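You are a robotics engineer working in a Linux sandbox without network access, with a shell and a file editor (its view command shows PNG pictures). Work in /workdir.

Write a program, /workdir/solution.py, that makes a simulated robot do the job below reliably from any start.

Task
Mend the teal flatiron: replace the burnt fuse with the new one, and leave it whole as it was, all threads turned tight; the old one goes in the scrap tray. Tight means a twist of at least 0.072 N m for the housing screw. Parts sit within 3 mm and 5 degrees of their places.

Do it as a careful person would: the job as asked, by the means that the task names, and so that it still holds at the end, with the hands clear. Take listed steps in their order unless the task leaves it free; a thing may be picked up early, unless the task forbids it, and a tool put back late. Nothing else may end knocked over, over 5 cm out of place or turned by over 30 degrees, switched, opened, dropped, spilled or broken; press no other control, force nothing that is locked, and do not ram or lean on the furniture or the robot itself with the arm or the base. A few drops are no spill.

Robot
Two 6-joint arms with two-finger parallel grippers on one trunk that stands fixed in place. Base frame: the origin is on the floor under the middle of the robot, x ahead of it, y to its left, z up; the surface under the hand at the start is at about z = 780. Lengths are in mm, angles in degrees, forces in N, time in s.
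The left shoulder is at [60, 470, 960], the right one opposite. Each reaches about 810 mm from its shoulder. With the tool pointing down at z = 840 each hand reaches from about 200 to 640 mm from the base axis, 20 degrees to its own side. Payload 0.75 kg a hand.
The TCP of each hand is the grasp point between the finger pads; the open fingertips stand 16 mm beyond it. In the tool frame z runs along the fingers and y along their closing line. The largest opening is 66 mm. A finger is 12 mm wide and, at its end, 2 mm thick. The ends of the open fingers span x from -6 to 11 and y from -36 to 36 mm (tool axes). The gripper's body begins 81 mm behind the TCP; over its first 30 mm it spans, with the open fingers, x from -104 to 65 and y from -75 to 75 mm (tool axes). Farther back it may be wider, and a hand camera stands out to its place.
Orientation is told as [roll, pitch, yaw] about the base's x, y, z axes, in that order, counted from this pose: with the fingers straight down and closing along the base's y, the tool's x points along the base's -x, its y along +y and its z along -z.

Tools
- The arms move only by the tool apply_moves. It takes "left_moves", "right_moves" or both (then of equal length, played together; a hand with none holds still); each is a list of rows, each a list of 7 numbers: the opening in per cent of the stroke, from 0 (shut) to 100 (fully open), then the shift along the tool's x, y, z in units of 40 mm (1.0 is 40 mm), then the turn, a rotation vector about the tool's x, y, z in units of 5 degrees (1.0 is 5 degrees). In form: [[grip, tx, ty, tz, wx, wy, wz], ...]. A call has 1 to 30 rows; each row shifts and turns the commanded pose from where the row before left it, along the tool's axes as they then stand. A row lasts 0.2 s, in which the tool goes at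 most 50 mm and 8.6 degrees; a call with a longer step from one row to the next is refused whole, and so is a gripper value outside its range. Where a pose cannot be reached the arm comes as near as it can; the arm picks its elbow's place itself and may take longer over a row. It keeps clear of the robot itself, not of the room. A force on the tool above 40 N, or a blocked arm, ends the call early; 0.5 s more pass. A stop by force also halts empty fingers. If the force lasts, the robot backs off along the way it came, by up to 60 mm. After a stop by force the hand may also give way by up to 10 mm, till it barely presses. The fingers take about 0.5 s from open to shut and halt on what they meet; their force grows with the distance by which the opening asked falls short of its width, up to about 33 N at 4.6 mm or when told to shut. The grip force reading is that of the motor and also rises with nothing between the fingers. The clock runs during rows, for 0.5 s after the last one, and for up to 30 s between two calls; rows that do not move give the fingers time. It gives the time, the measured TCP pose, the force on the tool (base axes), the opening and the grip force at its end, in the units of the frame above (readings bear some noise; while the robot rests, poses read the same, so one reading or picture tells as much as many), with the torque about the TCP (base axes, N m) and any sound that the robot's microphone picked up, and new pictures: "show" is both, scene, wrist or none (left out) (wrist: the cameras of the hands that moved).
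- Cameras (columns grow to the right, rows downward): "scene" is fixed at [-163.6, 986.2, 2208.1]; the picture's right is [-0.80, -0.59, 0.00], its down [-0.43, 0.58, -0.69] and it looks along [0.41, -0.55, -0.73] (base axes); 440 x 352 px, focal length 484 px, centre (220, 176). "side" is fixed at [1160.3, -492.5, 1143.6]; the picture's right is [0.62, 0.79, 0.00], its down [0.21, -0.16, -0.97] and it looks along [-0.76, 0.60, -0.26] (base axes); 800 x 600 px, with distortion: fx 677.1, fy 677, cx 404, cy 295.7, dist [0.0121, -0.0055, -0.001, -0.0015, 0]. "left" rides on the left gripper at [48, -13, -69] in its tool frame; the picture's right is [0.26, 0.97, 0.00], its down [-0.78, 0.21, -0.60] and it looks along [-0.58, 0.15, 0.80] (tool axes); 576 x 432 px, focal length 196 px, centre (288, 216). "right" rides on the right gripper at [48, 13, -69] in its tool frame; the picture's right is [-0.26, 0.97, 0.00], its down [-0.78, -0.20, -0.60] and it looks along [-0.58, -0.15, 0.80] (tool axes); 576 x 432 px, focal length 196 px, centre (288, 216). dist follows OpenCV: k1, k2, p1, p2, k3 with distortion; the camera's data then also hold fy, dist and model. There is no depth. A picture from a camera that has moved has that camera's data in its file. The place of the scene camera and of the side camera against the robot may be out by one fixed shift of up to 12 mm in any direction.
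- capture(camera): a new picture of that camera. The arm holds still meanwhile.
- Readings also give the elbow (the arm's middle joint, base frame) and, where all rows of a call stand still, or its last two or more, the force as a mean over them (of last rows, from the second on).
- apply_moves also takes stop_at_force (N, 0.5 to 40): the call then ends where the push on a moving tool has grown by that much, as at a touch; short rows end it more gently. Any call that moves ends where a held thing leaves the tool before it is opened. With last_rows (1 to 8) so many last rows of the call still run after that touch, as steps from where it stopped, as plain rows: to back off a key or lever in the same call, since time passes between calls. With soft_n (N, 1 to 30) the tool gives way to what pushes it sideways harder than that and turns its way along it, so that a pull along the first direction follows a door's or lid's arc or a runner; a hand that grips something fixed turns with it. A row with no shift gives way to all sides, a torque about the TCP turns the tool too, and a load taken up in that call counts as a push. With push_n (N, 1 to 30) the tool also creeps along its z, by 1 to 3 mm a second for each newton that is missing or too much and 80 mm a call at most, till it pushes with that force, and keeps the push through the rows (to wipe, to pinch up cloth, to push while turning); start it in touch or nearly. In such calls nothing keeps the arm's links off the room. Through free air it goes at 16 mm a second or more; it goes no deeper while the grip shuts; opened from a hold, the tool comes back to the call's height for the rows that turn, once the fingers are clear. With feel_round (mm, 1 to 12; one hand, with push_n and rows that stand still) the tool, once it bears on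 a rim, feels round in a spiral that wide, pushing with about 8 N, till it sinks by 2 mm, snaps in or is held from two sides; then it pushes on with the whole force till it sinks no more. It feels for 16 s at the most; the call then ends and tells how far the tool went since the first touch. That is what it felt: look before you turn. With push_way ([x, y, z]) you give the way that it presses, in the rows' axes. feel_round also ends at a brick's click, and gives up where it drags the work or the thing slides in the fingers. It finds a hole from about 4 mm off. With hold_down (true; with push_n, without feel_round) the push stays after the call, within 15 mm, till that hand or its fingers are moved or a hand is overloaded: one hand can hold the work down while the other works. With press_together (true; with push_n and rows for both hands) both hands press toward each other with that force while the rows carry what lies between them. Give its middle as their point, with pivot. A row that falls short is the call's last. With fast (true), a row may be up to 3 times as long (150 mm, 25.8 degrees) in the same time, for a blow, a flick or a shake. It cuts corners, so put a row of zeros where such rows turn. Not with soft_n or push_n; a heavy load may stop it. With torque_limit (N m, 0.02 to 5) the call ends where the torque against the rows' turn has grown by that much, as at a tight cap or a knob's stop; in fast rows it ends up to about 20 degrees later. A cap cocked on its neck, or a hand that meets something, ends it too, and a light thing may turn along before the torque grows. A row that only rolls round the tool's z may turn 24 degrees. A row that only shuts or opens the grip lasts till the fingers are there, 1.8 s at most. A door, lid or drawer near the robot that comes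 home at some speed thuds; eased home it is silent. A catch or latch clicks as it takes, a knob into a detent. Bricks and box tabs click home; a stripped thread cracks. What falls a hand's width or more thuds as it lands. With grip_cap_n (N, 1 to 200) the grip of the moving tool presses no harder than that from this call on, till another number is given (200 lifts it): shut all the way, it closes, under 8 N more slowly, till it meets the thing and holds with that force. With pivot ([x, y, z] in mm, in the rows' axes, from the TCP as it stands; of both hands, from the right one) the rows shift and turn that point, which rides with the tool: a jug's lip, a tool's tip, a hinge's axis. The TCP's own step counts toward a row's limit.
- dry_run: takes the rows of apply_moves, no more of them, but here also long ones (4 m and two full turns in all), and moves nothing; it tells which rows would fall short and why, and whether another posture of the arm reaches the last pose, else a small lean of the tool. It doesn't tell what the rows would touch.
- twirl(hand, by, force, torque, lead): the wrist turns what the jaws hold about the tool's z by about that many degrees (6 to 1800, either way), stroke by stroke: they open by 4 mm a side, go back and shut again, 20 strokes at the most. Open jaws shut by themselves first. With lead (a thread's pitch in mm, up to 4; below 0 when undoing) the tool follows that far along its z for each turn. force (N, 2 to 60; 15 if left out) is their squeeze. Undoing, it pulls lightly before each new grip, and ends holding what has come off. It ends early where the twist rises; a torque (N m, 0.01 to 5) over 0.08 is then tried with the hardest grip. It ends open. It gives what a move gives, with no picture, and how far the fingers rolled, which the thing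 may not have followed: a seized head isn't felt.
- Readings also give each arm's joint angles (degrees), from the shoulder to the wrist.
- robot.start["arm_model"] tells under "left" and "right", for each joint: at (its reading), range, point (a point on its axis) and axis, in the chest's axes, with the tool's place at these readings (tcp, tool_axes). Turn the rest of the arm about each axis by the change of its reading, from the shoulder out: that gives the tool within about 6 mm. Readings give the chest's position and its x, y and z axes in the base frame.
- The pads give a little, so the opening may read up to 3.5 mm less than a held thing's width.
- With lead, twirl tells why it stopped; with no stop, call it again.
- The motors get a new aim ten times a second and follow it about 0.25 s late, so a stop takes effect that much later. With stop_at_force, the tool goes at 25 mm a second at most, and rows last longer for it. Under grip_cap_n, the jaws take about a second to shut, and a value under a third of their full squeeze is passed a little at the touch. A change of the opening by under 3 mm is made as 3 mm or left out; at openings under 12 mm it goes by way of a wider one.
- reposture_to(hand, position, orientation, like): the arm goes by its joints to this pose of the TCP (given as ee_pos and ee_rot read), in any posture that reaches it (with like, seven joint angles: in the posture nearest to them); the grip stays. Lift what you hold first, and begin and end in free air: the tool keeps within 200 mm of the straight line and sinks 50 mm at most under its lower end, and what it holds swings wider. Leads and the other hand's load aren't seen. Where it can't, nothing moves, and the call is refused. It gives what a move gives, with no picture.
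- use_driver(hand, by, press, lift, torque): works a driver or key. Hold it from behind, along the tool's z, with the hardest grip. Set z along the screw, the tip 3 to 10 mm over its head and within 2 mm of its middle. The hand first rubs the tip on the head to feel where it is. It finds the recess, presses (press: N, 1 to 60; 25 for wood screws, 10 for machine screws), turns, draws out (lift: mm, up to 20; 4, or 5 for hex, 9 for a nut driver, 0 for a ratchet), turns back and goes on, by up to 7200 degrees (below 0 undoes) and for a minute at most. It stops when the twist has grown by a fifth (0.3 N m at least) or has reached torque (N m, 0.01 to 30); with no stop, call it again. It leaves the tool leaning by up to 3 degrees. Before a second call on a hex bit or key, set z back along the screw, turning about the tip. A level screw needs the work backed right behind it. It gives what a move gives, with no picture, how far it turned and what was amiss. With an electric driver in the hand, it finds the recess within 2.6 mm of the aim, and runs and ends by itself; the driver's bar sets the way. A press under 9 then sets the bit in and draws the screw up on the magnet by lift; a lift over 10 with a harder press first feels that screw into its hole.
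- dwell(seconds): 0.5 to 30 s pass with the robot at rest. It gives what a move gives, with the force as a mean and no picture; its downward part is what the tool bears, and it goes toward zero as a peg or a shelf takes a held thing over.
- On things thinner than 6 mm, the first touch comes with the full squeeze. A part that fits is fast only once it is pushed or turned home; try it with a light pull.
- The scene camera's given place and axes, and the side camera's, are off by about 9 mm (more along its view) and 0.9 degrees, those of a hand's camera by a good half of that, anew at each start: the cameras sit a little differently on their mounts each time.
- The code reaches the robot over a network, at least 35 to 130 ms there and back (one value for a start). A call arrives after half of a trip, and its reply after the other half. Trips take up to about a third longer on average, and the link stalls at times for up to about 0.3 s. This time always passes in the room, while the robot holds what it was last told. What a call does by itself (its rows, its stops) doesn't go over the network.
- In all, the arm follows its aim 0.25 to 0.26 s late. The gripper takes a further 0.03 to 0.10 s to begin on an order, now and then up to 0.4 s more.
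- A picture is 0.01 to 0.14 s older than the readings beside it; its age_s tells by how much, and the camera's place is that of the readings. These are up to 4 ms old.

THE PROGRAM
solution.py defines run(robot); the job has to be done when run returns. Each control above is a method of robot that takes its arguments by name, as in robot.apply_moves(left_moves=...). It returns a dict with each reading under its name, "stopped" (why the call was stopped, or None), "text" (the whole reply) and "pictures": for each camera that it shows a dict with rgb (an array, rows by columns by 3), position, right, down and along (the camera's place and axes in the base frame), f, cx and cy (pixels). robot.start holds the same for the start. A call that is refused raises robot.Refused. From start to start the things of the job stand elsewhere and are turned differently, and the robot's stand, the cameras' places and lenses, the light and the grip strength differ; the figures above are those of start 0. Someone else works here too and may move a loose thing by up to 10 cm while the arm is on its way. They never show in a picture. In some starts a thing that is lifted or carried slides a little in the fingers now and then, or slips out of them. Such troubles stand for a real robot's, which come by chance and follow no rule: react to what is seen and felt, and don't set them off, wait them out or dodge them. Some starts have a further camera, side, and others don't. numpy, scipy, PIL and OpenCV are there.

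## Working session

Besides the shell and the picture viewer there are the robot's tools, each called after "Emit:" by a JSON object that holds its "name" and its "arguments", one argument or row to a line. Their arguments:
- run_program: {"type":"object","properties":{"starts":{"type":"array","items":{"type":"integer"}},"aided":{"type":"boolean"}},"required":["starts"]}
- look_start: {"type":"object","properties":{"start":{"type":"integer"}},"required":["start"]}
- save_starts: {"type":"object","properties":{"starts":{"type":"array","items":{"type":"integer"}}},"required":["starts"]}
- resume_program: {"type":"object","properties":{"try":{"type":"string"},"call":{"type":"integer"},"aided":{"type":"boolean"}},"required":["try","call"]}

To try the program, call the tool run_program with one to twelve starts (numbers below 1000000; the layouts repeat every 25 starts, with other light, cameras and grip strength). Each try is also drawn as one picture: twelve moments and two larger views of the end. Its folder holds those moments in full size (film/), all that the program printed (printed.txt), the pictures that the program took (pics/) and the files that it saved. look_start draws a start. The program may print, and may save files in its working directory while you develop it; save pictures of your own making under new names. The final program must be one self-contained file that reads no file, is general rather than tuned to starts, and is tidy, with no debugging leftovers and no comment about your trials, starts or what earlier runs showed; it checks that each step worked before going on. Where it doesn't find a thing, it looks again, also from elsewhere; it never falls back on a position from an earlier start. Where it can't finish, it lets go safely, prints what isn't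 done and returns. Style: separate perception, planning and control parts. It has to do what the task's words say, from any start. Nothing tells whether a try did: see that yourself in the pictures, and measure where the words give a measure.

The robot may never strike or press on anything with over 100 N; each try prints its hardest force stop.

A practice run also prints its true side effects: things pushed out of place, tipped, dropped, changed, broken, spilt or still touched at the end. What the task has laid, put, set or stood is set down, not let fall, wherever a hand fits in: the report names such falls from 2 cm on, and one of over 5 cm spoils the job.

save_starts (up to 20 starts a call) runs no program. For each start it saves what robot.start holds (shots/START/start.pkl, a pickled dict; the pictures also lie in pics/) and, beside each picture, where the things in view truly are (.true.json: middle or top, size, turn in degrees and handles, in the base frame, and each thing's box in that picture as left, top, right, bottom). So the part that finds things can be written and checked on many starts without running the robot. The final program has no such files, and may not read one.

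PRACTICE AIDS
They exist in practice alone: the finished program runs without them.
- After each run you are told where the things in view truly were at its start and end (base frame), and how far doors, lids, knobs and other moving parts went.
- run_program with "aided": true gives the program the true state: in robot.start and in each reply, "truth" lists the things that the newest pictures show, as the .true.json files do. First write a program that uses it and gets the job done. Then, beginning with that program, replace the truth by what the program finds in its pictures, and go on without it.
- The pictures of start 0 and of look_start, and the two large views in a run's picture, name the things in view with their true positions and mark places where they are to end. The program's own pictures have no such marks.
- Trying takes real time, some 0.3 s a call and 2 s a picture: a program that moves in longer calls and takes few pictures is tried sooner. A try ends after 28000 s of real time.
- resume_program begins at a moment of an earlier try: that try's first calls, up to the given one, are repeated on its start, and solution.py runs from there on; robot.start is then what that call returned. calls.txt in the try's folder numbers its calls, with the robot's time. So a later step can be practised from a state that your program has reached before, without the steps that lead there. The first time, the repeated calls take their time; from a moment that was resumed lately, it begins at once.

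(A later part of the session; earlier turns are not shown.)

```bash
cd /workdir && cat src/e_arm.py && cat src/c_shapes.py
```

```text
class Mishap(Exception):
    """A step did not work out. It may at another try, after a new look."""


class Caught(Mishap):
    """A part does not come out of the iron."""


class Stuck(Exception):
    """The job cannot go on."""


class Arm:
    """One arm, moved in true poses, with the joints' friction made up for."""

    LEADS = np.array([[0.12, -0.2, 0.1, 0.1, 0.25, 0.15], [-0.14, -0.4, -0.7, -0.15, -0.4, -0.2]])
    JUMP = np.array([0.04, 0.1, 0.15, 0.12, 0.12, 0.15])
    MOST_PULL = np.array([1.2, 3.0, 2.5, 1.5, 2.2, 2.2])
    SHOULDER_LOAD = -2.1
    STRAIGHTEST = 4.0
    STROKE = 66.0

    def __init__(self, robot, side):
        self.robot, self.side = robot, side
        start = robot.start
        self.chain = Chain(start["arm_model"][side], np.array(start["chest position"]).round())
        self.sounds = ""
        self.take(start)
        self.picture = start["pictures"][side]
        axes = np.array([self.picture["right"], self.picture["down"], self.picture["along"]]).T
        camera = frame(self.picture["position"], Rotation.from_matrix(axes).as_matrix())
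        self.calibration = Calibration(self.chain, inverse(self.read_pose) @ camera)
        self.doubt = 25.0
        self.gains = np.ones(3)
        self.command = self.q.copy()
        self.opening = min(self.gap, self.STROKE)

    def take(self, reply):
        """Keeps the readings of a reply."""
        self.reply = reply
        self.read_pose = pose_of_reading(reply[self.side + "_ee_pos"], reply[self.side + "_ee_rot"])
        q = self.chain.joints_of(reply[self.side + "_joint angles"])
        pose, jacobian = self.chain.forward(q, True)
        weights = np.array([0.4, 0.4, 0.4, 1, 1, 1])
        system = np.vstack([jacobian * weights[:, None], np.eye(6)])
        self.q = q + np.linalg.lstsq(system, np.r_[offset(pose, self.read_pose) * weights, np.zeros(6)], rcond=None)[0]
        self.force = np.array(reply.get(self.side + "_mean force", reply[self.side + "_force"]))
        self.gap = reply[self.side + "_finger_gap"]
        self.sounds += "".join(line for line in reply["text"].splitlines() if "heard" in line)

    @property
    def pose(self):
        return self.calibration.tool(self.q)

    @property
    def popped(self):
        """Whether the last catch that was heard let go."""
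        return "pop" in self.sounds.rpartition("snap")[2]

    def view(self):
        self.picture = self.robot.capture(camera=self.side)["pictures"][self.side]
        view = View(self.picture, self.calibration, self.q.copy(), self.gap)
        view.develop(self.gains)
        return view

    def lead(self, q, direction):
        """How far each command has to run ahead of its joint to move it in the given direction."""
        lead = np.where(direction > 0, self.LEADS[0], self.LEADS[1])
        if direction[1] < 0:
            lead[1] += self.SHOULDER_LOAD * np.hypot(*(self.chain.forward(q)[:2, 3] - self.chain.shoulder[:2])) / 500
        return lead

    @property
    def idle(self):
        """The command at which friction holds every joint still."""
        return self.q + (self.lead(self.q, -np.ones(6)) + self.LEADS[0]) / 2

    def resync(self):
        """Makes the robot's commanded pose the one kept here, with no joint pulling."""
        command = self.idle
        pose = self.chain.forward(command)
        angles = Rotation.from_matrix(pose[:3, :3] @ TOOL_DOWN).as_euler("xyz", degrees=True)
        with contextlib.suppress(self.robot.Refused):
            self.take(self.robot.reposture_to(hand=self.side, position=pose[:3, 3].tolist(),
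                                              orientation=angles.tolist(), like=self.reply[self.side + "_joint angles"]))
            self.command = command

    def send(self, rows, **options):
        """Sends rows of opening (mm), shift (mm) and turn (degrees). Returns why the robot stopped early, or None."""
        rows = (np.array(rows, float) / np.r_[self.STROKE / 100, 40, 40, 40, 5, 5, 5]).round(7).tolist()
        for first in range(0, len(rows), 30):
            self.take(self.robot.apply_moves(**{self.side + "_moves": rows[first:first + 30]}, **options))
            if self.reply["stopped"]:
                self.command = self.q.copy()
                return self.reply["stopped"]
        return None

    def play(self, commands, rest=1, **options):
        """Sends joint commands, one a row, and some rows at rest."""
        poses = [self.chain.forward(self.command)]
        for command in commands:
            self.command = np.clip(command, self.chain.low + 1, self.chain.high - 1)
            self.command[2] = max(command[2], self.chain.crank + self.STRAIGHTEST)
            last, pose = poses[-1], self.chain.forward(self.command)
            gap = offset(last, pose)
            pieces = int(max(np.linalg.norm(gap[:3]) / 48, np.linalg.norm(gap[3:]) / 8.4)) + 1
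            poses += [blend(last, pose, (i + 1) / pieces) for i in range(pieces)]
        steps = [inverse(a) @ b for a, b in zip(poses, poses[1:])] + [np.eye(4)] * rest
        return self.send([np.r_[self.opening, step[:3, 3], turn_of(step)] for step in steps], **options)

    def follow(self, path):
        """Moves through joint angles, one set a row."""
        commands, lead, turned_at = [], self.command - self.q, self.q.copy()
        for q in path:
            moving = np.abs(q - turned_at) > 0.06
            lead = np.where(moving, self.lead(q, q - turned_at), lead)
            turned_at = np.where(moving, q, turned_at)
            commands.append(q + lead)
        return self.play(commands)

    def line(self, target, step=20.0):
        """Moves straight to a pose, by so many mm a row."""
        start = self.pose
        gap = offset(start, target)
        count = int(max(np.linalg.norm(gap[:3]) / step, np.linalg.norm(gap[3:]) / 7.0)) + 1
        return self.follow([self.calibration.joints(blend(start, target, (i + 1) / count)) for i in range(count)])

    def motions(self, focus):
        """How a point that rides with the tool moves, and how the tool turns, for one degree of each joint."""
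        pose, jacobian = self.chain.forward(self.q, True)
        jacobian[:3] += np.radians(np.cross(jacobian[3:].T, pose[:3, :3] @ focus)).T
        return jacobian

    def error(self, target, focus):
        return offset(self.pose @ frame(focus), target @ frame(focus))

    def nudge(self, target, tolerance=(0.5, 0.5, 1.0, 0.9, 0.9, 0.6), focus=(0, 0, 0)):
        """One correction toward a pose, by those joints that help more than their stick-slip harms."""
        scale = 1 / np.array(tolerance)
        error, jacobian = self.error(target, focus) * scale, self.motions(focus) * scale[:, None]
        best = None
        for used in itertools.product((True, False), repeat=6):
            used = np.array(used)
            change = np.zeros(6)
            change[used] = np.linalg.lstsq(jacobian[:, used], error, rcond=None)[0]
            cost = np.sum((jacobian @ change - error) ** 2) + np.sum((jacobian[:, used] * self.JUMP[used]) ** 2) * 0.5
            if used.any() and (best is None or cost < best[0]):
                best = cost, change, used
        _, change, used = best
        wanted = self.q + change + self.lead(self.q, change) - np.sign(change) * self.JUMP
        further = self.command + change * 0.8
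        command = np.where(change > 0, np.maximum(wanted, further), np.minimum(wanted, further))
        command = np.where(used, command, self.command)
        return self.play([np.clip(command, self.idle - self.MOST_PULL, self.idle + self.MOST_PULL)])

    def settle(self, target, across=0.5, along=1.5, twist=0.6, focus=(0, 0, 0), tries=6):
        """Corrects the pose until the readings show it near enough: sideways, in height and in heading."""
        tolerance = across, across, along, 0.9, 0.9, twist
        for _ in range(tries):
            if (np.abs(self.error(target, focus)) < tolerance).all() or self.force[2] > 12:
                break
            self.nudge(target, tolerance, focus)

    def thread(self, target, focus, twist):
        """Takes a point that rides with the tool down through its place at a pose, by the shoulder alone."""
        motion = self.motions(focus)[:3, 1]
        self.settle(shifted(target, 3 * motion / motion[2]), 0.3, 1.0, twist, focus, 12)
        change = np.zeros(6)
        change[1] = (self.error(target, focus)[2] - 2) / motion[2]
        return self.play([np.where(change != 0, self.q + change + self.lead(self.q, change), self.idle)])

    def roll(self, angle, **options):
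        return self.play([self.command + (0, 0, 0, 0, 0, angle)], **options)

    def sink(self, target, beyond=0.0, step=3.0, bearing=5.0, free=None, focus=(0, 0, 0), up=UP):
        """Goes down to a pose, or beyond it, in short steps and well centred, until the hand bears on something.

        Returns the height over the pose at which it ends, and whether it bears.
        """
        forces, height = [], np.inf
        for _ in range(60):
            before, height = height, self.pose[2, 3] - target[2, 3]
            if free is not None and height < 3 and self.force[2] > free + bearing:
                return height, True
            if height + beyond < (0.7 if before - height > 0.15 else 1.6):
                break
            stopped = self.nudge(shifted(target, up / up[2] * max(height - step, -beyond)), focus=focus)
            forces.append(self.force[2])
            if stopped or forces[-1] > (min(np.median(forces[:3]), 2.0) if free is None else free + 2) + bearing:
                return self.pose[2, 3] - target[2, 3], True
        return self.pose[2, 3] - target[2, 3], False

    def grip(self, opening, rest=2):
        self.opening = opening
        return self.play([], rest)

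    @contextlib.contextmanager
    def pinching(self, force):
        """Keeps the fingers closing with a small force meanwhile, and then opens them as before."""
        opening, self.opening = self.opening, 0.0
        try:
            self.play([], 10, grip_cap_n=force)
            yield
        finally:
            self.opening = opening
            self.play([], 4, grip_cap_n=200)

    def press(self, force):
        """Pushes straight down for a moment. The command is not known after that, until a resync."""
        self.send([np.r_[self.opening, np.zeros(6)]] * 8, push_n=force, push_way=(-self.pose[2, :3]).tolist())
        self.command = self.q.copy()

    def strokes(self, count, angle, opening, shut):
        """Opens, rolls back, shuts and rolls on by an angle, so many times; ends shut."""
        def rows(grip, roll):
            pieces = max(2, int(np.ceil(abs(roll) / 23)))
            return [[grip, 0, 0, 0, 0, 0, share] for share in [0] + [roll / pieces] * pieces + [0]]
        self.opening = shut
        return self.send((rows(opening, -angle) + rows(shut, angle)) * count)


class Solid:
    """A convex piece of a thing. A crisp one is measured by its outline, and by its creases if they show."""

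    def __init__(self, colour, *corners, crisp=True, creases=True):
        self.colour, self.crisp, self.creases = colour, crisp, creases
        self.corners = np.vstack(corners)
        self.middle = (self.corners.min(0) + self.corners.max(0)) / 2
        self.radius = np.linalg.norm(self.corners - self.middle, axis=1).max()
        self.hull = ConvexHull(self.corners)
        self.planes = np.unique(self.hull.equations.round(5), axis=0)

    def edges(self, spacing):
        """Points along the edges, the edges' directions there and the planes of the two faces that meet."""
        hull = self.hull
        face, slot = np.nonzero(hull.neighbors > np.arange(len(hull.neighbors))[:, None])
        sides = hull.equations[np.c_[face, hull.neighbors[face, slot]]]
        first, second = (self.corners[hull.simplices[face, (slot + k) % 3]] for k in (1, 2))
        lengths = np.linalg.norm(second - first, axis=1)
        bent = np.sum(sides[:, 0, :3] * sides[:, 1, :3], axis=1) < 0.99999
        counts = np.maximum(lengths / spacing, 1).astype(int) * (bent & (lengths > 0.6))
        edge = np.repeat(np.arange(len(face)), counts)
        share = (np.arange(len(edge)) - (np.cumsum(counts) - counts)[edge] + 0.5) / counts[edge]
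        return first[edge] + (second - first)[edge] * share[:, None], unit(second - first)[edge], sides[edge]


class Shape:
    """A rigid part made of solids, with points along its edges to measure it by and to keep clear of."""

    def __init__(self, *solids):
        self.solids = solids
        self.corners = np.vstack([solid.corners for solid in solids])
        edges = [solid.edges(2.5) for solid in solids]
        points, self.tangents, self.sides = (np.vstack(each) for each in zip(*edges))
        counts = [len(each[0]) for each in edges]
        self.points, self.crisp = points, np.repeat([solid.crisp for solid in solids], counts)
        self.sharp = (np.repeat([solid.creases for solid in solids], counts)
                      & (np.sum(self.sides[:, 0, :3] * self.sides[:, 1, :3], axis=1) < 0.45))
        self.low, self.high = self.corners.min(0), self.corners.max(0)
        self.skin = points[np.unique(points // 6, axis=0, return_index=True)[1]]


PAINT = 0.1


def box(xs, ys, zs):
    ys = ys if np.ndim(ys) else (-ys, ys)
    return np.array(list(itertools.product(xs, ys, zs)), float)


def rod(x, y, radius, zs):
    angles = np.linspace(0, 2 * np.pi, 16, endpoint=False)
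    return np.vstack([np.c_[x + radius * np.cos(angles), y + radius * np.sin(angles), np.full(16, z)] for z in zs])


def mark(x, y, radius, z):
    return rod(x, y, radius, (z, z + PAINT))


def layer(xs, widths, zs, between=(0, 1), inner=None):
    """Corners of a boat-shaped layer, from its half widths at even steps along x."""
    shares = np.linspace(*between, 15 if between == (0, 1) else 6)
    x = xs[0] + shares * (xs[1] - xs[0])
    y = CubicSpline(np.linspace(0, 1, len(widths)), widths)(shares)
    other = -y if inner is None else np.full(len(y), inner)
    return np.vstack([np.c_[x, side, np.full(len(x), z)] for z in zs for side in (y, other)])


def rounded(xs, half_width, radius, zs):
    return np.vstack([rod(x, y, radius, zs) for x in (xs[0] + radius, xs[1] - radius)
                      for y in (radius - half_width, half_width - radius)])


def mirrored(corners):
    return corners * (1, -1, 1)


WOOD, TEAL, WHITE, RED = (165, 153, 125), (50, 135, 135), (215, 208, 198), (185, 65, 62)
BLACK, BLUE, STEEL, BRASS = (60, 62, 72), (165, 190, 195), (150, 148, 143), (150, 120, 45)
DARK, SOOT, PINK, BROWN = (36, 36, 36), (55, 45, 38), (185, 105, 90), (150, 115, 80)

# All parts of the iron are given where they sit in it: x toward its nose, z up from the job board.
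SCREWS = {"rear": -107.9, "nose": 81}
NEEDLE_X, FUSE_X = 54.1, -70.8
FLOOR, POST_TOP, SKIRT_TOP, BOX_TOP, TANK_TOP, DECK, HANDLE_TOP = 12.9, 58.2, 29.8, 43.9, 55.0, 62.0, 133.3

BOARD = Shape(Solid(WOOD, box((-403.1, 377.2), (-219.9, 100.0), (-11.4, 0))))


def holder_walls(inner=(6.3, 18.3), outer=(8.5, 20.3), top=15.0):
    for side in (1, -1):
        yield box((FUSE_X + side * inner[0], FUSE_X + side * outer[0]), outer[1], (FLOOR, top))
        yield box((FUSE_X - outer[0], FUSE_X + outer[0]), (side * inner[1], side * outer[1]), (FLOOR, top))


def fuse_piece(ys):
    half = 6.2
    return box((FUSE_X - half, FUSE_X + half), ys, (FLOOR, 23.9))


SOLEPLATE = Shape(
    Solid(STEEL, layer((-113.3, 111.5), (47.4, 51.7, 51.1, 44.3, 28.4, 3.5), (0, 6.8)), creases=False),
    Solid(STEEL, layer((-108.0, 98.0), (40.0, 45.0, 44.5, 39.0, 25.0, 2.0), (0, FLOOR)), crisp=False),
    Solid(PINK, box((6.9,), 35.6, (FLOOR, FLOOR + PAINT)), box((69.9,), 13.9, (FLOOR, FLOOR + PAINT))),
    Solid(BRASS, rod(NEEDLE_X, 0, 7.1, (FLOOR, 18.5))),
    *(Solid(BRASS, mark(-95.9, side * 28.5, 3.4, 19.0)) for side in (1, -1)),
    *(Solid(BRASS, wall, creases=False) for wall in holder_walls()),
    *(Solid(STEEL, rod(x, 0, 4.9, (FLOOR, POST_TOP)), creases=False) for x in SCREWS.values()),
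    *(Solid(DARK, mark(x, 0, 2.8, POST_TOP)) for x in SCREWS.values()),
    Solid(DARK, box((-140.7, -123.6), 29.8, (7.0, 19.7)), creases=False),
    Solid(STEEL, box((-134.0, -131.9), 12.0, (19, 38.0))))

FUSE_END, FUSE_CAP = 18.1, 12.5
BURNT_FUSE = Shape(Solid(SOOT, fuse_piece(FUSE_END), creases=False))
NEW_FUSE = Shape(
    Solid(WHITE, fuse_piece(FUSE_CAP)),
    *(Solid(BRASS, fuse_piece((side * FUSE_CAP, side * FUSE_END)), creases=False) for side in (1, -1)))

SKIRT = Shape(
    Solid(BLACK, layer((-123.6, 124.9), (54.9, 60.2, 60.0, 51.9, 33.4, 3.6), (SKIRT_TOP,)),
          layer((-123.4, 125.2), (55.0, 59.8, 59.9, 51.5, 32.5, 3.3), (6.2,))),
    Solid(BLACK, box((-42.8, 7.2), 14.0, (SKIRT_TOP,)), box((-43.5, 5.2), 12.1, (BOX_TOP,))),
    Solid(DARK, mark(-8.0, 0, 7.0, BOX_TOP)),
    Solid(DARK, box((-34.0, -26.0), 7.0, (BOX_TOP, BOX_TOP + PAINT))),
    Solid(DARK, mark(NEEDLE_X, 0, 4.4, SKIRT_TOP)))


def tank_layer(between, inner=None):
    return layer((-95.6, 68.8), (47.2, 49.4, 49.1, 45.5, 37.3, 24.3), (SKIRT_TOP, TANK_TOP), between, inner)


TANK_OPENING, TANK_SLOT = (31.4 / 100, 62.9 / 100), 15.0
TANK = Shape(
    Solid(BLUE, tank_layer((0, TANK_OPENING[0]))),
    Solid(BLUE, tank_layer((TANK_OPENING[1], 1))),
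    Solid(BLUE, tank_layer(TANK_OPENING, TANK_SLOT)),
    Solid(BLUE, mirrored(tank_layer(TANK_OPENING, TANK_SLOT))),
    Solid(RED, rod(NEEDLE_X, 0, 7.9, (TANK_TOP, TANK_TOP + 1))),
    Solid(BLACK, mark(NEEDLE_X, 0, 4, TANK_TOP + 1), crisp=False))

HOUSING = Shape(
    Solid(TEAL, layer((-122.5, 122.4), (53.2, 58.6, 58.4, 50.6, 32.7, 3.8), (29.5,)),
          layer((-119.5, 118.5), (49.8, 55.0, 54.6, 46.9, 29.3, 2.1), (59.3,)),
          layer((-115.4, 111.0), (44.3, 49.6, 51.7, 43.8, 24.9, 0.1), (DECK,))),
    Solid(TEAL, rounded((-91, 38), 42, 16, (61,)), rounded((-90, 36), 37, 18, (75,)), crisp=False),
    Solid(WHITE, rounded((-89, 34), 34, 20, (76,)), rounded((-88, 26), 16, 11, (113,)), crisp=False),
    Solid(TEAL, rounded((-88, 26), 16, 11, (113,)), rounded((-87, 24), 13, 10, (123,)), crisp=False),
    Solid(TEAL, rounded((-88.1, -40), 14.1, 6.8, (122.7,)), rod(10.2, 0, 14.4, (122.8,)),
          rounded((-87.7, -40), 14.6, 9.4, (125.9,)), rod(6.2, 0, 14.8, (126.0,)),
          rounded((-85.7, -40), 13.8, 10.7, (130.0,)), rod(1.7, 0, 13.9, (130.6,)),
          rounded((-76.3, -40), 10.0, 7.4, (133.4,)), rod(0.1, 0, 9.9, (133.2,)), creases=False))

HANDLE = Shape(*HOUSING.solids[1:])

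NEEDLE = Shape(Solid(RED, rod(NEEDLE_X, 0, 10.9, (61.4, 80.8)), rod(NEEDLE_X, 0, 9.1, (81.7,))))

LOOSE_NEEDLE = Shape(Solid(RED, rod(NEEDLE_X, 0, 3, (16, DECK)), crisp=False),
                     Solid(RED, rod(NEEDLE_X, 0, 12, (DECK, 88)), crisp=False))

HEEL_FACES = -140.4, -126.4
HEEL = Shape(
    Solid(WHITE, box(HEEL_FACES, 42.6, (18.8,)), box(HEEL_FACES, 44.8, (26.4,)), box(HEEL_FACES, 44.5, (42.9,)),
          box(HEEL_FACES, 35.4, (95.8,)), box(HEEL_FACES, 30.1, (102.3,)), box(HEEL_FACES, 22.9, (104.3,))),
    Solid(WHITE, box((-130, -93.3), 29.9, (62.4, 70.9))),
    Solid(DARK, mark(85.0, 0, 8.0, HEEL_FACES[0] - PAINT)[:, ::-1]))

HEADS = {end: Shape(Solid(STEEL, rod(x, 0, 3.9, (DECK, 65.2)), creases=False))
         for end, x in SCREWS.items()}

TRAY_FLOOR, TRAY_RIM = 4.0, rounded((-48.8, 48.8), 38.6, 6.1, (0, 20.6))
TRAY = Shape(Solid(RED, rounded((-48.8, 48.8), 38.6, 6.1, (0, TRAY_FLOOR)), creases=False),
             *(Solid(RED, TRAY_RIM[side * TRAY_RIM[:, axis] > inner], creases=False)
               for side in (1, -1) for axis, inner in enumerate((44.7, 34.5))))

# The finger on the tool's +y side when the hand is shut.
FINGER_WAIST = box((-14.3, 15.9), (3.6, 17.7), (-20,))
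FINGER = Shape(
    Solid(DARK, box((-1.5, 8.4), (0.2, 1.9), (16.7,)), FINGER_WAIST, creases=False),
    Solid(DARK, FINGER_WAIST, box((-20, 21), (1, 26), (-36,)), box((-28, 28), (1, 29), (-58, -78)), crisp=False))
PALM = Shape(Solid(DARK, box((-104, 65), 80, (-76, -210))), Solid(DARK, box((38, 62), 30, (-61, -76))))

# Room that one hand leaves round the other.
OTHER_HAND = Shape(Solid(DARK, box((-12, 19), 12, (20,)), box((-44, 44), 45, (-60,))),
                   Solid(DARK, box((-122, 83), 98, (-56, -230))))

# Room that the hands stay out of without looking: behind the board, and while travelling close over it.
BACKDROP = Shape(Solid(DARK, box((-500, 500), (-400, -245), (-12, 260))))
ODDS_AND_ENDS = Shape(Solid(DARK, box((-500, 500), (-400, 200), (-12, 24))))
```

```bash
cd /workdir && cat src/c_vision.py
```

```text
EDGE_TRUST = 0.5
UNSEEN = 0.12


def tone(rgb):
    return np.log(np.asarray(rgb, np.float32) + 10)


def likeness(tones, wanted):
    """How well colours agree, from 0 to 1. Light and shade count less than hue."""
    gap = tones - wanted
    level = gap.mean(-1)
    allowed = 0.07 + 0.3 * np.linalg.norm(wanted - wanted.mean(-1, keepdims=True), axis=-1)
    hue = np.sum((gap - level[..., None]) ** 2, axis=-1) / allowed ** 2
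    return 1 / (1 + hue + (level / 0.45) ** 2)


class Thing:
    """Shapes that move as one, and where they are."""

    def __init__(self, shapes, pose, name=""):
        self.shapes, self.pose, self.name = list(shapes), pose, name
        self.askew = False

    @property
    def solids(self):
        return [solid for shape in self.shapes for solid in shape.solids]

    @property
    def corners(self):
        return np.vstack([shape.corners for shape in self.shapes])

    @property
    def middle(self):
        corners = self.corners
        return (corners.min(0) + corners.max(0)) / 2

    @property
    def foot(self):
        """The height, in its own frame, of what it stands on."""
        return self.shapes[0].corners[:, 2].min()

    @property
    def place(self):
        return apply(self.pose, self.middle)

    @property
    def size(self):
        return np.linalg.norm(np.ptp(self.corners, axis=0))

    @property
    def fewest_edges(self):
        """How many edge points have to be in view to tell it from something else."""
        return 0.4 * self.size

    @property
    def headings(self):
        """The turns at which to try it in a search: half a circle if both its ends look alike."""
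        return range(0, 180 if self.shapes[0] in (NEW_FUSE, BURNT_FUSE, TRAY) else 360, 12)

    def at(self, pose):
        return Thing(self.shapes, pose)


def fingers_of(tool, gap):
    return [Thing([FINGER], tool @ np.diag([1.0, side, 1.0, 1.0]) @ frame((0, gap / 2, 0))) for side in (1, -1)]


def cast(origin, rays, things):
    """Follows unit rays to what they hit first: its distance, its colour, the light on it, the thing's index."""
    count = len(rays)
    depth, colour, light, owner = np.full(count, np.inf), np.zeros((count, 3)), np.ones(count), np.full(count, -1)
    for index, thing in enumerate(things):
        eye, ways = apply(inverse(thing.pose), origin), rays @ thing.pose[:3, :3]
        for solid in thing.solids:
            toward = solid.middle - eye
            near = np.flatnonzero(toward @ toward - (ways @ toward) ** 2 < solid.radius ** 2)
            slope = ways[near] @ solid.planes[:, :3].T
            reach = -(solid.planes[:, :3] @ eye + solid.planes[:, 3]) / np.where(slope == 0, 1e-12, slope)
            entries = np.where(slope < 0, reach, -np.inf)
            entry = entries.max(1)
            hit = (entry > 0) & (entry < np.where(slope >= 0, reach, np.inf).min(1)) & (entry < depth[near])
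            near = near[hit]
            depth[near], colour[near], owner[near] = entry[hit], solid.colour, index
            light[near] = 0.7 + 0.3 * solid.planes[entries[hit].argmax(1), :3] @ thing.pose[2, :3]
    return depth, colour, light, owner


class View:
    """What a hand's camera sees at given joint readings and opening."""

    def __init__(self, picture, calibration, q, gap):
        self.rgb = picture["rgb"]
        self.f, self.centre = picture["f"], np.array([picture["cx"], picture["cy"]])
        self.size = np.array(self.rgb.shape[1::-1])
        self.calibration, self.q, self.gap = calibration, q, gap
        self.refresh()

    def refresh(self):
        self.camera, self.tool = self.calibration.camera(self.q), self.calibration.tool(self.q)
        self.eye = self.camera[:3, 3]
        self.fingers = fingers_of(self.tool, self.gap)

    def project(self, points, camera=None):
        camera = self.camera if camera is None else camera
        local = (points - camera[:3, 3]) @ camera[:3, :3]
        return local[..., :2] / np.maximum(local[..., 2:], 1e-3) * self.f + self.centre

    def rays(self, pixels):
        return unit(np.c_[(pixels - self.centre) / self.f, np.ones(len(pixels))]) @ self.camera[:3, :3].T

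    def inside(self, pixels, margin=4):
        return ((pixels > margin) & (pixels < self.size - margin)).all(-1)

    def colours(self, pixels):
        grid = (pixels - 0.5).astype(np.float32).reshape(len(pixels), -1, 2)
        found = cv2.remap(self.rgb, grid, None, cv2.INTER_LINEAR, borderMode=cv2.BORDER_REPLICATE)
        return found.reshape(*pixels.shape[:-1], 3)

    def pixel_grid(self, step):
        return np.mgrid[step / 2:self.size[0]:step, step / 2:self.size[1]:step].reshape(2, -1).T

    def develop(self, gains):
        """Smooths the grain and applies colour gains."""
        self.rgb = cv2.GaussianBlur(self.rgb.astype(np.float32), (0, 0), 0.6) * np.float32(gains)

    def balance(self, board, others):
        """Takes the camera's colour cast and exposure out, going by the bare board. Returns the gains."""
        pixels = self.pixel_grid(10)
        bare = cast(self.eye, self.rays(pixels), [board] + others + self.fingers)[3] == 0
        if bare.sum() >= 25:
            gains = np.array(WOOD) / np.maximum(np.median(self.colours(pixels[bare]), axis=0), 1)
            if np.ptp(np.log(gains)) < 0.45 and abs(np.log(gains.mean())) < 0.8:
                self.rgb = self.rgb * np.float32(gains)
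                return gains
        return np.ones(3)


class Outline:
    """The edge points of a thing that a view should show, and where it does show them."""

    def __init__(self, view, thing, others):
        self.view = view
        eye = np.r_[apply(inverse(thing.pose), view.eye), 1]
        facing = np.vstack([shape.sides @ eye for shape in thing.shapes]) > 0
        sharp = np.concatenate([shape.sharp for shape in thing.shapes])
        crisp = np.concatenate([shape.crisp for shape in thing.shapes])
        index = np.flatnonzero(crisp & ((facing[:, 0] != facing[:, 1]) | (facing.all(1) & sharp)))
        points = np.vstack([shape.points for shape in thing.shapes])[index]
        tangents = np.vstack([shape.tangents for shape in thing.shapes])[index]
        places = apply(thing.pose, points)
        pixels = view.project(places)
        along = view.project(apply(thing.pose, points + 0.1 * tangents)) - pixels
        normals = unit(along)[:, ::-1] * (1, -1)
        distance = np.linalg.norm(places - view.eye, axis=1)
        keep = np.flatnonzero(view.inside(pixels) & (np.linalg.norm(along, axis=1) * distance > 0.03 * view.f))
        scene = [thing] + others
        keep = keep[cast(view.eye, view.rays(pixels[keep]), scene)[0] > distance[keep] - 0.8]
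        keep = keep[np.unique(np.c_[pixels[keep] // 3, np.abs(normals[keep, 0]) > 0.7], axis=0, return_index=True)[1]]
        probes = (pixels[keep, None] + normals[keep, None] * np.array([[-1.5], [1.5], [-4], [4]])).reshape(-1, 2)
        depth, colour, light, owner = cast(view.eye, view.rays(probes), scene)
        hidden = ((owner > 0) & (depth < np.repeat(distance[keep], 4) - 3)).reshape(-1, 4).any(1)
        known, wanted = (owner >= 0).reshape(-1, 4), tone(colour * light[:, None]).reshape(-1, 4, 3)
        clear = ~hidden & (np.linalg.norm(wanted[:, 0] - wanted[:, 1], axis=1) > 0.15)
        keep, known, wanted = keep[clear], known[clear], wanted[clear]
        self.points, self.normals, self.pixels = points[keep], normals[keep], pixels[keep]
        self.known, self.wanted = known[:, :2], wanted[:, :2]
        crowded = (np.linalg.norm(wanted[:, :2] - wanted[:, 2:], axis=2) > 0.5).any(1)
        self.worth = np.where(crowded, 0.35, 1.0)
        self.weights = np.zeros(len(keep))

    def search(self, reach):
        """Looks across each edge, so many pixels either way, for a step between the colours that belong there."""
        if not len(self.points):
            return self
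        steps = np.arange(-reach - 3, reach + 4)
        line = self.pixels[:, None] + self.normals[:, None] * steps[:, None]
        along = self.normals[:, None, ::-1] * (1, -1)
        profile = sum(self.view.colours(line + along * k) for k in (-1, 0, 1)) / 3
        slope = np.linalg.norm(profile[:, 2:] - profile[:, :-2], axis=2)[:, 1:-1]
        before, at, after = slope[:, :-2], slope[:, 1:-1], slope[:, 2:]
        tones = tone(profile)
        sides = tones[:, 1:-5], tones[:, 5:-1]
        change = sides[1] - sides[0]
        strength = np.linalg.norm(change, axis=2)
        score = np.minimum(strength / 0.25, 1) * (strength > 0.06) * (at >= before) * (at > after)
        for k in (0, 1):
            fits = likeness(sides[k], self.wanted[:, None, k])
            score *= np.where(self.known[:, k, None], 0.2 + 0.8 * fits, 0.7) ** 0.7
        agreement = np.sum(unit(change) * unit(self.wanted[:, 1] - self.wanted[:, 0])[:, None], axis=2)
        score *= np.where(self.known.all(1)[:, None], np.clip(0.55 + 0.6 * agreement, 0.15, 1), 1)
        best = np.arange(len(score)), (score * np.sqrt(at) * np.exp(-(steps[3:-3] / (reach + 1)) ** 2)).argmax(1)
        fine = 0.5 * (after[best] - before[best]) / np.maximum(2 * at[best] - before[best] - after[best], 1e-3)
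        self.pixels = self.pixels + self.normals * (steps[3:-3][best[1]] + np.clip(fine, -0.5, 0.5))[:, None]
        self.weights = np.minimum(score[best] / 0.35, 1) * self.worth
        return self

    def misses(self, pose, camera=None):
        """Pixels by which the edges found lie off those of the thing at a pose."""
        return np.sum((self.view.project(apply(pose, self.points), camera) - self.pixels) * self.normals, axis=1)

    def doubt(self, thing, spread):
        """How unsure the thing's pose would remain if all these edges were found."""
        covariance = robust_fit(lambda change: self.misses(moved(thing.pose, thing.middle, change)),
                                self.worth, np.zeros(6), np.array(spread, float), 1, rounds=1)[1]
        return np.sqrt(np.diag(covariance))


def robust_fit(misses, weights, values, spread, scale, rounds=3):
    """Values, expected within their spread of zero, that make most of the misses small; and their covariance."""
    now = misses(values)
    jacobian = np.column_stack([(misses(values + step) - now) / 0.01 for step in np.diag(spread) * 0.01])
    for _ in range(rounds):
        trust = weights / (1 + (now / scale) ** 2) ** 2 * EDGE_TRUST
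        system = jacobian.T @ (jacobian * trust[:, None]) + np.eye(len(values))
        values = values - spread * np.linalg.solve(system, jacobian.T @ (now * trust) + values / spread)
        now = misses(values)
    return values, np.linalg.inv(system) * np.outer(spread, spread)


def moved(pose, pivot, change):
    """A pose after a shift and a turn about a pivot, all in its own axes."""
    return pose @ frame(pivot + change[:3], turn(change[3:])) @ frame(-pivot)


class Sighting:
    """A thing's pose as fitted to its edges in some views, and how well they bear it out."""

    def __init__(self, views, thing, others, spread, reaches=(8, 5, 3, 2), pivot=None):
        pivot = thing.middle if pivot is None else pivot
        change, self.pose = np.zeros(6), thing.pose
        for reach in reaches:
            self.outlines = [Outline(view, thing.at(self.pose), others + view.fingers).search(reach) for view in views]
            weights = np.concatenate([outline.weights for outline in self.outlines])
            change, covariance = robust_fit(lambda c: self.misses(moved(thing.pose, pivot, c)), weights, change,
                                            np.array(spread, float), 0.6 * reach)
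            self.pose = moved(thing.pose, pivot, change)
        self.count = len(weights)
        worth = sum(outline.worth.sum() for outline in self.outlines)
        self.quality = float(np.sum(weights * (np.abs(self.misses(self.pose)) < 1.2)) / (worth + 4))
        self.doubt = np.sqrt(np.diag(covariance))

    @property
    def borne_out(self):
        return self.quality > 0.5 or self.quality > 0.38 and self.count > 200

    def misses(self, pose):
        return np.concatenate([outline.misses(pose) for outline in self.outlines])


def patches(eye, thing, board):
    """Spots on a thing and on the board round it, as seen from a point, and their colours."""
    middle, radius = thing.place, thing.size * 0.6
    across = np.linalg.svd((middle - eye)[None])[2][1:]
    rays = unit(middle - eye + np.mgrid[-1:1:26j, -1:1:26j].reshape(2, -1).T @ across * radius)
    depth, colour, _, owner = cast(eye, rays, [thing])
    own = owner == 0
    round_it = ndimage.binary_dilation(own.reshape(26, 26), iterations=2).ravel() & ~own & (rays[:, 2] < -0.1)
    depth[round_it], colour[round_it] = (board.pose[2, 3] - eye[2]) / rays[round_it, 2], WOOD
    used = own | round_it
    return eye + rays[used] * depth[used, None], colour[used]


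def candidates(views, thing, board, screens, radius, turns, count=4):
    """The poses within a radius and a set of turns at which a thing's colours fit the views best."""
    size, middle = thing.size, thing.place
    step = np.clip(size / 20, 3, 10)
    axis = np.arange(-(radius // step), radius // step + 1) * step
    shifts = np.stack(np.meshgrid(axis, axis, [0], indexing="ij"), -1).reshape(-1, 3)
    poses = [frame(middle, turn([0, 0, angle])) @ frame(-middle) @ thing.pose for angle in turns]
    scores = np.zeros((len(poses), len(shifts)))
    for view in views:
        covered = cast(view.eye, view.rays(view.pixel_grid(4)), screens + view.fingers)[3] >= 0
        shown = np.kron(~covered.reshape(view.size // 4).T, np.ones((4, 4), bool))
        tones = tone(view.rgb)
        fits = {colour: likeness(tones, tone(np.array(colour) * 0.9)) ** 2
                for colour in {solid.colour for solid in thing.solids} | {WOOD}}
        maps = {colour: np.float32(np.where(shown, fit / (sum(fits.values()) + 0.06), UNSEEN))
                for colour, fit in fits.items()}
        moves = np.float32(shifts @ view.camera[:3, :3])[:, None]
        for score, pose in zip(scores, poses):
            places, colours = patches(view.eye, thing.at(pose), board)
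            kinds, kind, counts = np.unique(colours, axis=0, return_inverse=True, return_counts=True)
            for index, colour in enumerate(map(tuple, kinds)):
                local = np.float32(apply(inverse(view.camera), places[kind.ravel() == index])) + moves
                pixels = local[..., :2] / np.maximum(local[..., 2:], 1) * np.float32(view.f) + np.float32(view.centre)
                found = np.concatenate([cv2.remap(maps[colour], part, None, cv2.INTER_NEAREST, borderValue=UNSEEN)
                                        for part in np.array_split(pixels, len(pixels) // 30000 + 1)])
                score += np.log(found.mean(1) + 0.02) * np.sqrt(counts[index]) / np.sqrt(counts).sum()
    scores = np.exp(scores / len(views))
    found = []
    for _ in range(count):
        k, i = np.unravel_index(scores.argmax(), scores.shape)
        if scores[k, i] > 1.5 * UNSEEN:
            found.append((scores[k, i], shifted(poses[k], shifts[i])))
        scores[np.ix_(np.abs(wrap(np.array(turns) - turns[k])) < 35,
                      np.linalg.norm(shifts - shifts[i], axis=1) < size / 4)] = -1
    return found


def find_head(view, place, reach=10.0):
    """Where, level with a place and near it, a screw's head shows as a disc on the teal deck; or None."""
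    step = 0.3
    axis = np.arange(-reach - 6, reach + 6, step)
    places = place + np.stack(np.meshgrid(axis, axis, [0], indexing="ij"), -1)[:, :, 0]
    tones = tone(view.colours(view.project(places)))
    teal = np.clip((tones[..., 1:].mean(-1) - tones[..., 0]) / 0.4, 0, 1)
    shown = cast(view.eye, unit(places.reshape(-1, 3) - view.eye), view.fingers)[3].reshape(teal.shape) < 0
    shown = np.float32(ndimage.binary_erosion(shown, iterations=2))
    radius = np.hypot(*np.mgrid[-20:21, -20:21]) * step

    def mean(zone, if_hidden):
        kernel = np.float32(zone / zone.sum())
        return (cv2.filter2D(teal * shown, -1, kernel) + 0.03 * if_hidden) / (cv2.filter2D(shown, -1, kernel) + 0.03)

    contrast = (mean((radius > 4.1) & (radius < 5.9), 0) - mean(radius < 3.9, 1))[20:-20, 20:-20]
    best = np.unravel_index(contrast.argmax(), contrast.shape)
    return places[20:-20, 20:-20][best] if contrast[best] > 0.4 else None


def calibrate(calibration, outlines, finger_outlines, things, spreads, scale):
    """Fits an arm's calibration, and the poses of some things, to edges found in its views.

    outlines holds one list of Outlines for each thing; finger_outlines holds (Outline, which finger).
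    """
    count = len(calibration.SPREAD)
    views = {id(outline.view): outline.view for group in outlines for outline in group}

    def poses(values):
        return [moved(thing.pose, thing.middle, change) for thing, change in zip(things, values[count:].reshape(-1, 6))]

    def misses(values):
        cameras = {key: calibration.camera(view.q, values[:count]) for key, view in views.items()}
        mount = calibration.camera_in_tool(values[:count])
        return np.concatenate(
            [outline.misses(pose, cameras[id(outline.view)])
             for group, pose in zip(outlines, poses(values)) for outline in group]
            + [outline.misses(fingers_of(np.eye(4), outline.view.gap)[k].pose, mount) for outline, k in finger_outlines])

    weights = np.concatenate([outline.weights * 0.3 for group in outlines for outline in group]
                             + [outline.weights * 0.3 for outline, _ in finger_outlines])
    values = robust_fit(misses, weights, np.r_[calibration.values, np.zeros(6 * len(things))],
                        np.r_[calibration.SPREAD, np.ravel(spreads)], scale)[0]
    calibration.values = values[:count]
    for thing, pose in zip(things, poses(values)):
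        thing.pose = pose
    for view in views.values():
        view.refresh()


class BoardMap:
    """Which cells of the job board were last seen bare."""

    CELL = 5.0

    def __init__(self, board):
        self.board = board
        low, high = board.corners.min(0), board.corners.max(0)
        grid = np.mgrid[low[0] + 2:high[0]:self.CELL, low[1] + 2:high[1]:self.CELL, 0:1]
        self.cells = np.moveaxis(grid, 0, -1)[:, :, 0]
        self.bare = np.zeros(self.cells.shape[:2], bool)
        self.steepness = np.zeros(self.bare.shape)

    def update(self, view, things):
        """Takes in a view, except where one from more straight above has told already, or a thing's shade lies."""
        places = apply(self.board.pose, self.cells)
        rays = unit(places - view.eye)
        seen = view.inside(view.project(places)) & (np.linalg.norm(places - view.eye, axis=2) < 620)
        seen[seen] = cast(view.eye, rays[seen], things + view.fingers)[3] < 0
        steepness = -rays[..., 2]
        seen = ndimage.binary_erosion(seen, iterations=2, border_value=1)
        seen &= steepness > np.clip(self.steepness, 0.4, 0.8)
        for thing in things:
            seen &= ~(self.bare & self.covered(thing, 0.12 * thing.size + 5))
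        spots = places[:, :, None] + box((-2, 0, 2), (-2, 0, 2), (0,))
        gap = tone(view.colours(view.project(spots))) - tone(WOOD)
        levels = gap.mean(-1)
        level, hue = levels.mean(-1), np.linalg.norm((gap - levels[..., None]).mean(-2), axis=-1)
        bare = (hue < 0.085) & (level > -0.8) & (level < 0.2) & ((hue < 0.05) | (np.ptp(levels, axis=-1) < 0.2))
        self.bare[seen], self.steepness[seen] = bare[seen], steepness[seen]
        blots = ndimage.label(~self.bare, np.ones((3, 3)))[0]
        self.bare |= np.bincount(blots.ravel())[blots] < 6
        self.bare = np.pad(self.bare[2:-2, 2:-2], 2, mode="edge")

    def covered(self, thing, margin):
        """The cells under a thing, and those within a margin of it."""
        corners = apply(inverse(self.board.pose) @ thing.pose, thing.corners)[:, :2]
        sides = ConvexHull(corners).equations
        return (self.cells[..., :2] @ sides[:, :2].T + sides[:, 2]).max(-1) < margin


class Bench:
    """What is known of the things at the bench, kept up to date from views."""

    LYING = (4, 4, 1.0, 0.4, 0.4, 3)
    CLOSE = (2, 2, 1.0, 0.4, 0.4, 1.5)
    UNSURE = (8, 8, 10, 4, 4, 6)
    FALLEN = (10, 10, 12, 12, 9, 10)
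    FAR = (22, 16, 12, 10, 8, 6, 5, 4, 3, 2)

    def __init__(self, iron):
        self.iron = iron
        self.board = Thing([BOARD], iron.pose)
        self.map = BoardMap(self.board)
        self.loose, self.hands = [], []

    def others(self, *left_out):
        return [thing for thing in [self.iron] + self.loose + self.hands if thing not in left_out]

    def laid(self, thing, place, yaw, on=None):
        """The pose of a thing that stands on the board, or at a height, with its middle over a place."""
        height = self.board.pose[2, 3] if on is None else on
        return frame((place[0], place[1], height), turn([0, 0, yaw])) @ frame(-np.r_[thing.middle[:2], thing.foot])

    def ground(self, thing):
        """The height of what a thing stands on: the board, or the floor of the tray."""
        in_tray = any(TRAY in other.shapes and np.linalg.norm(other.place - thing.place) < 40
                      for other in self.others(thing))
        return self.board.pose[2, 3] + TRAY_FLOOR * in_tray

    def sighting(self, thing, views, spread, pose=None, **options):
        return Sighting(views, thing if pose is None else thing.at(pose), self.others(thing) + [self.board],
                        spread, **options)

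    def confirm(self, thing, views, spread=LYING):
        """Corrects a thing's pose if the views show it about where it was."""
        level = self.laid(thing, thing.place, heading(thing.pose), self.ground(thing))
        seen = self.sighting(thing, views, spread, thing.pose if thing.askew else level)
        if not seen.borne_out:
            return False
        thing.pose = seen.pose
        return True

    def seek(self, thing, views, radius, turns=range(0, 360, 12), spread=LYING, reaches=(8, 5, 3, 2)):
        """Searches the views for a thing that may have been shifted and turned."""
        best, best_pose = 0, None
        for score, pose in candidates(views, thing, self.board, [], radius, turns):
            pose = self.sighting(thing, views, np.multiply(spread, (2, 2, 1.5, 1.2, 1.2, 2.5)), pose,
                                 reaches=reaches).pose
            seen = self.sighting(thing, views, spread, pose, reaches=(4, 2, 2))
            if seen.quality > 0.55 and seen.count >= thing.fewest_edges and seen.quality + score > best:
                best, best_pose = seen.quality + score, seen.pose
        if best_pose is not None:
            thing.pose = best_pose
        return best_pose is not None

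    def seek_fallen(self, thing, views, seats):
        """Searches the views for a thing that has dropped: into a seat, on the board, or askew on something."""
        def fitted(pose, views, reaches):
            pose = self.sighting(thing, views, self.FALLEN, pose, reaches=reaches).pose
            return self.sighting(thing, views, self.FALLEN, pose, reaches=(3, 2))

        def merit(seen):
            return seen.quality * seen.count / (seen.count + thing.fewest_edges)

        if not views:
            return False
        turns = range(-60, 61, 12) if thing.size > 100 else thing.headings
        guesses = list(seats)
        for height in (0, 18, 36, POST_TOP):
            level = self.laid(thing, thing.place, heading(thing.pose), self.board.pose[2, 3] + height)
            guesses += [pose for _, pose in candidates(views, thing.at(level), self.board, [], 110, turns, 2)]
        best = max((fitted(pose, views, (12, 9, 6, 4)) for pose in guesses), key=merit)
        for angle in (12, 25, 25):
            if best.quality < 0.65:
                tilts = [(0, 0, 0, side * angle * x, side * angle * y, 0) for side in (1, -1) for x, y in ((1, 0), (0, 0.6))]
                best = max([best] + [fitted(moved(best.pose, thing.middle, np.array(tilt)), views, (12, 9, 6, 4))
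                                     for tilt in tilts], key=merit)
        if not best.borne_out or best.count < thing.fewest_edges:
            return False
        thing.pose = best.pose
        gap = offset(best.pose, self.laid(thing, thing.place, heading(best.pose), self.ground(thing)))
        thing.askew = bool(abs(gap[2]) > 3 or np.linalg.norm(gap[3:5]) > 2.5 + 100 / thing.size)
        return True
```

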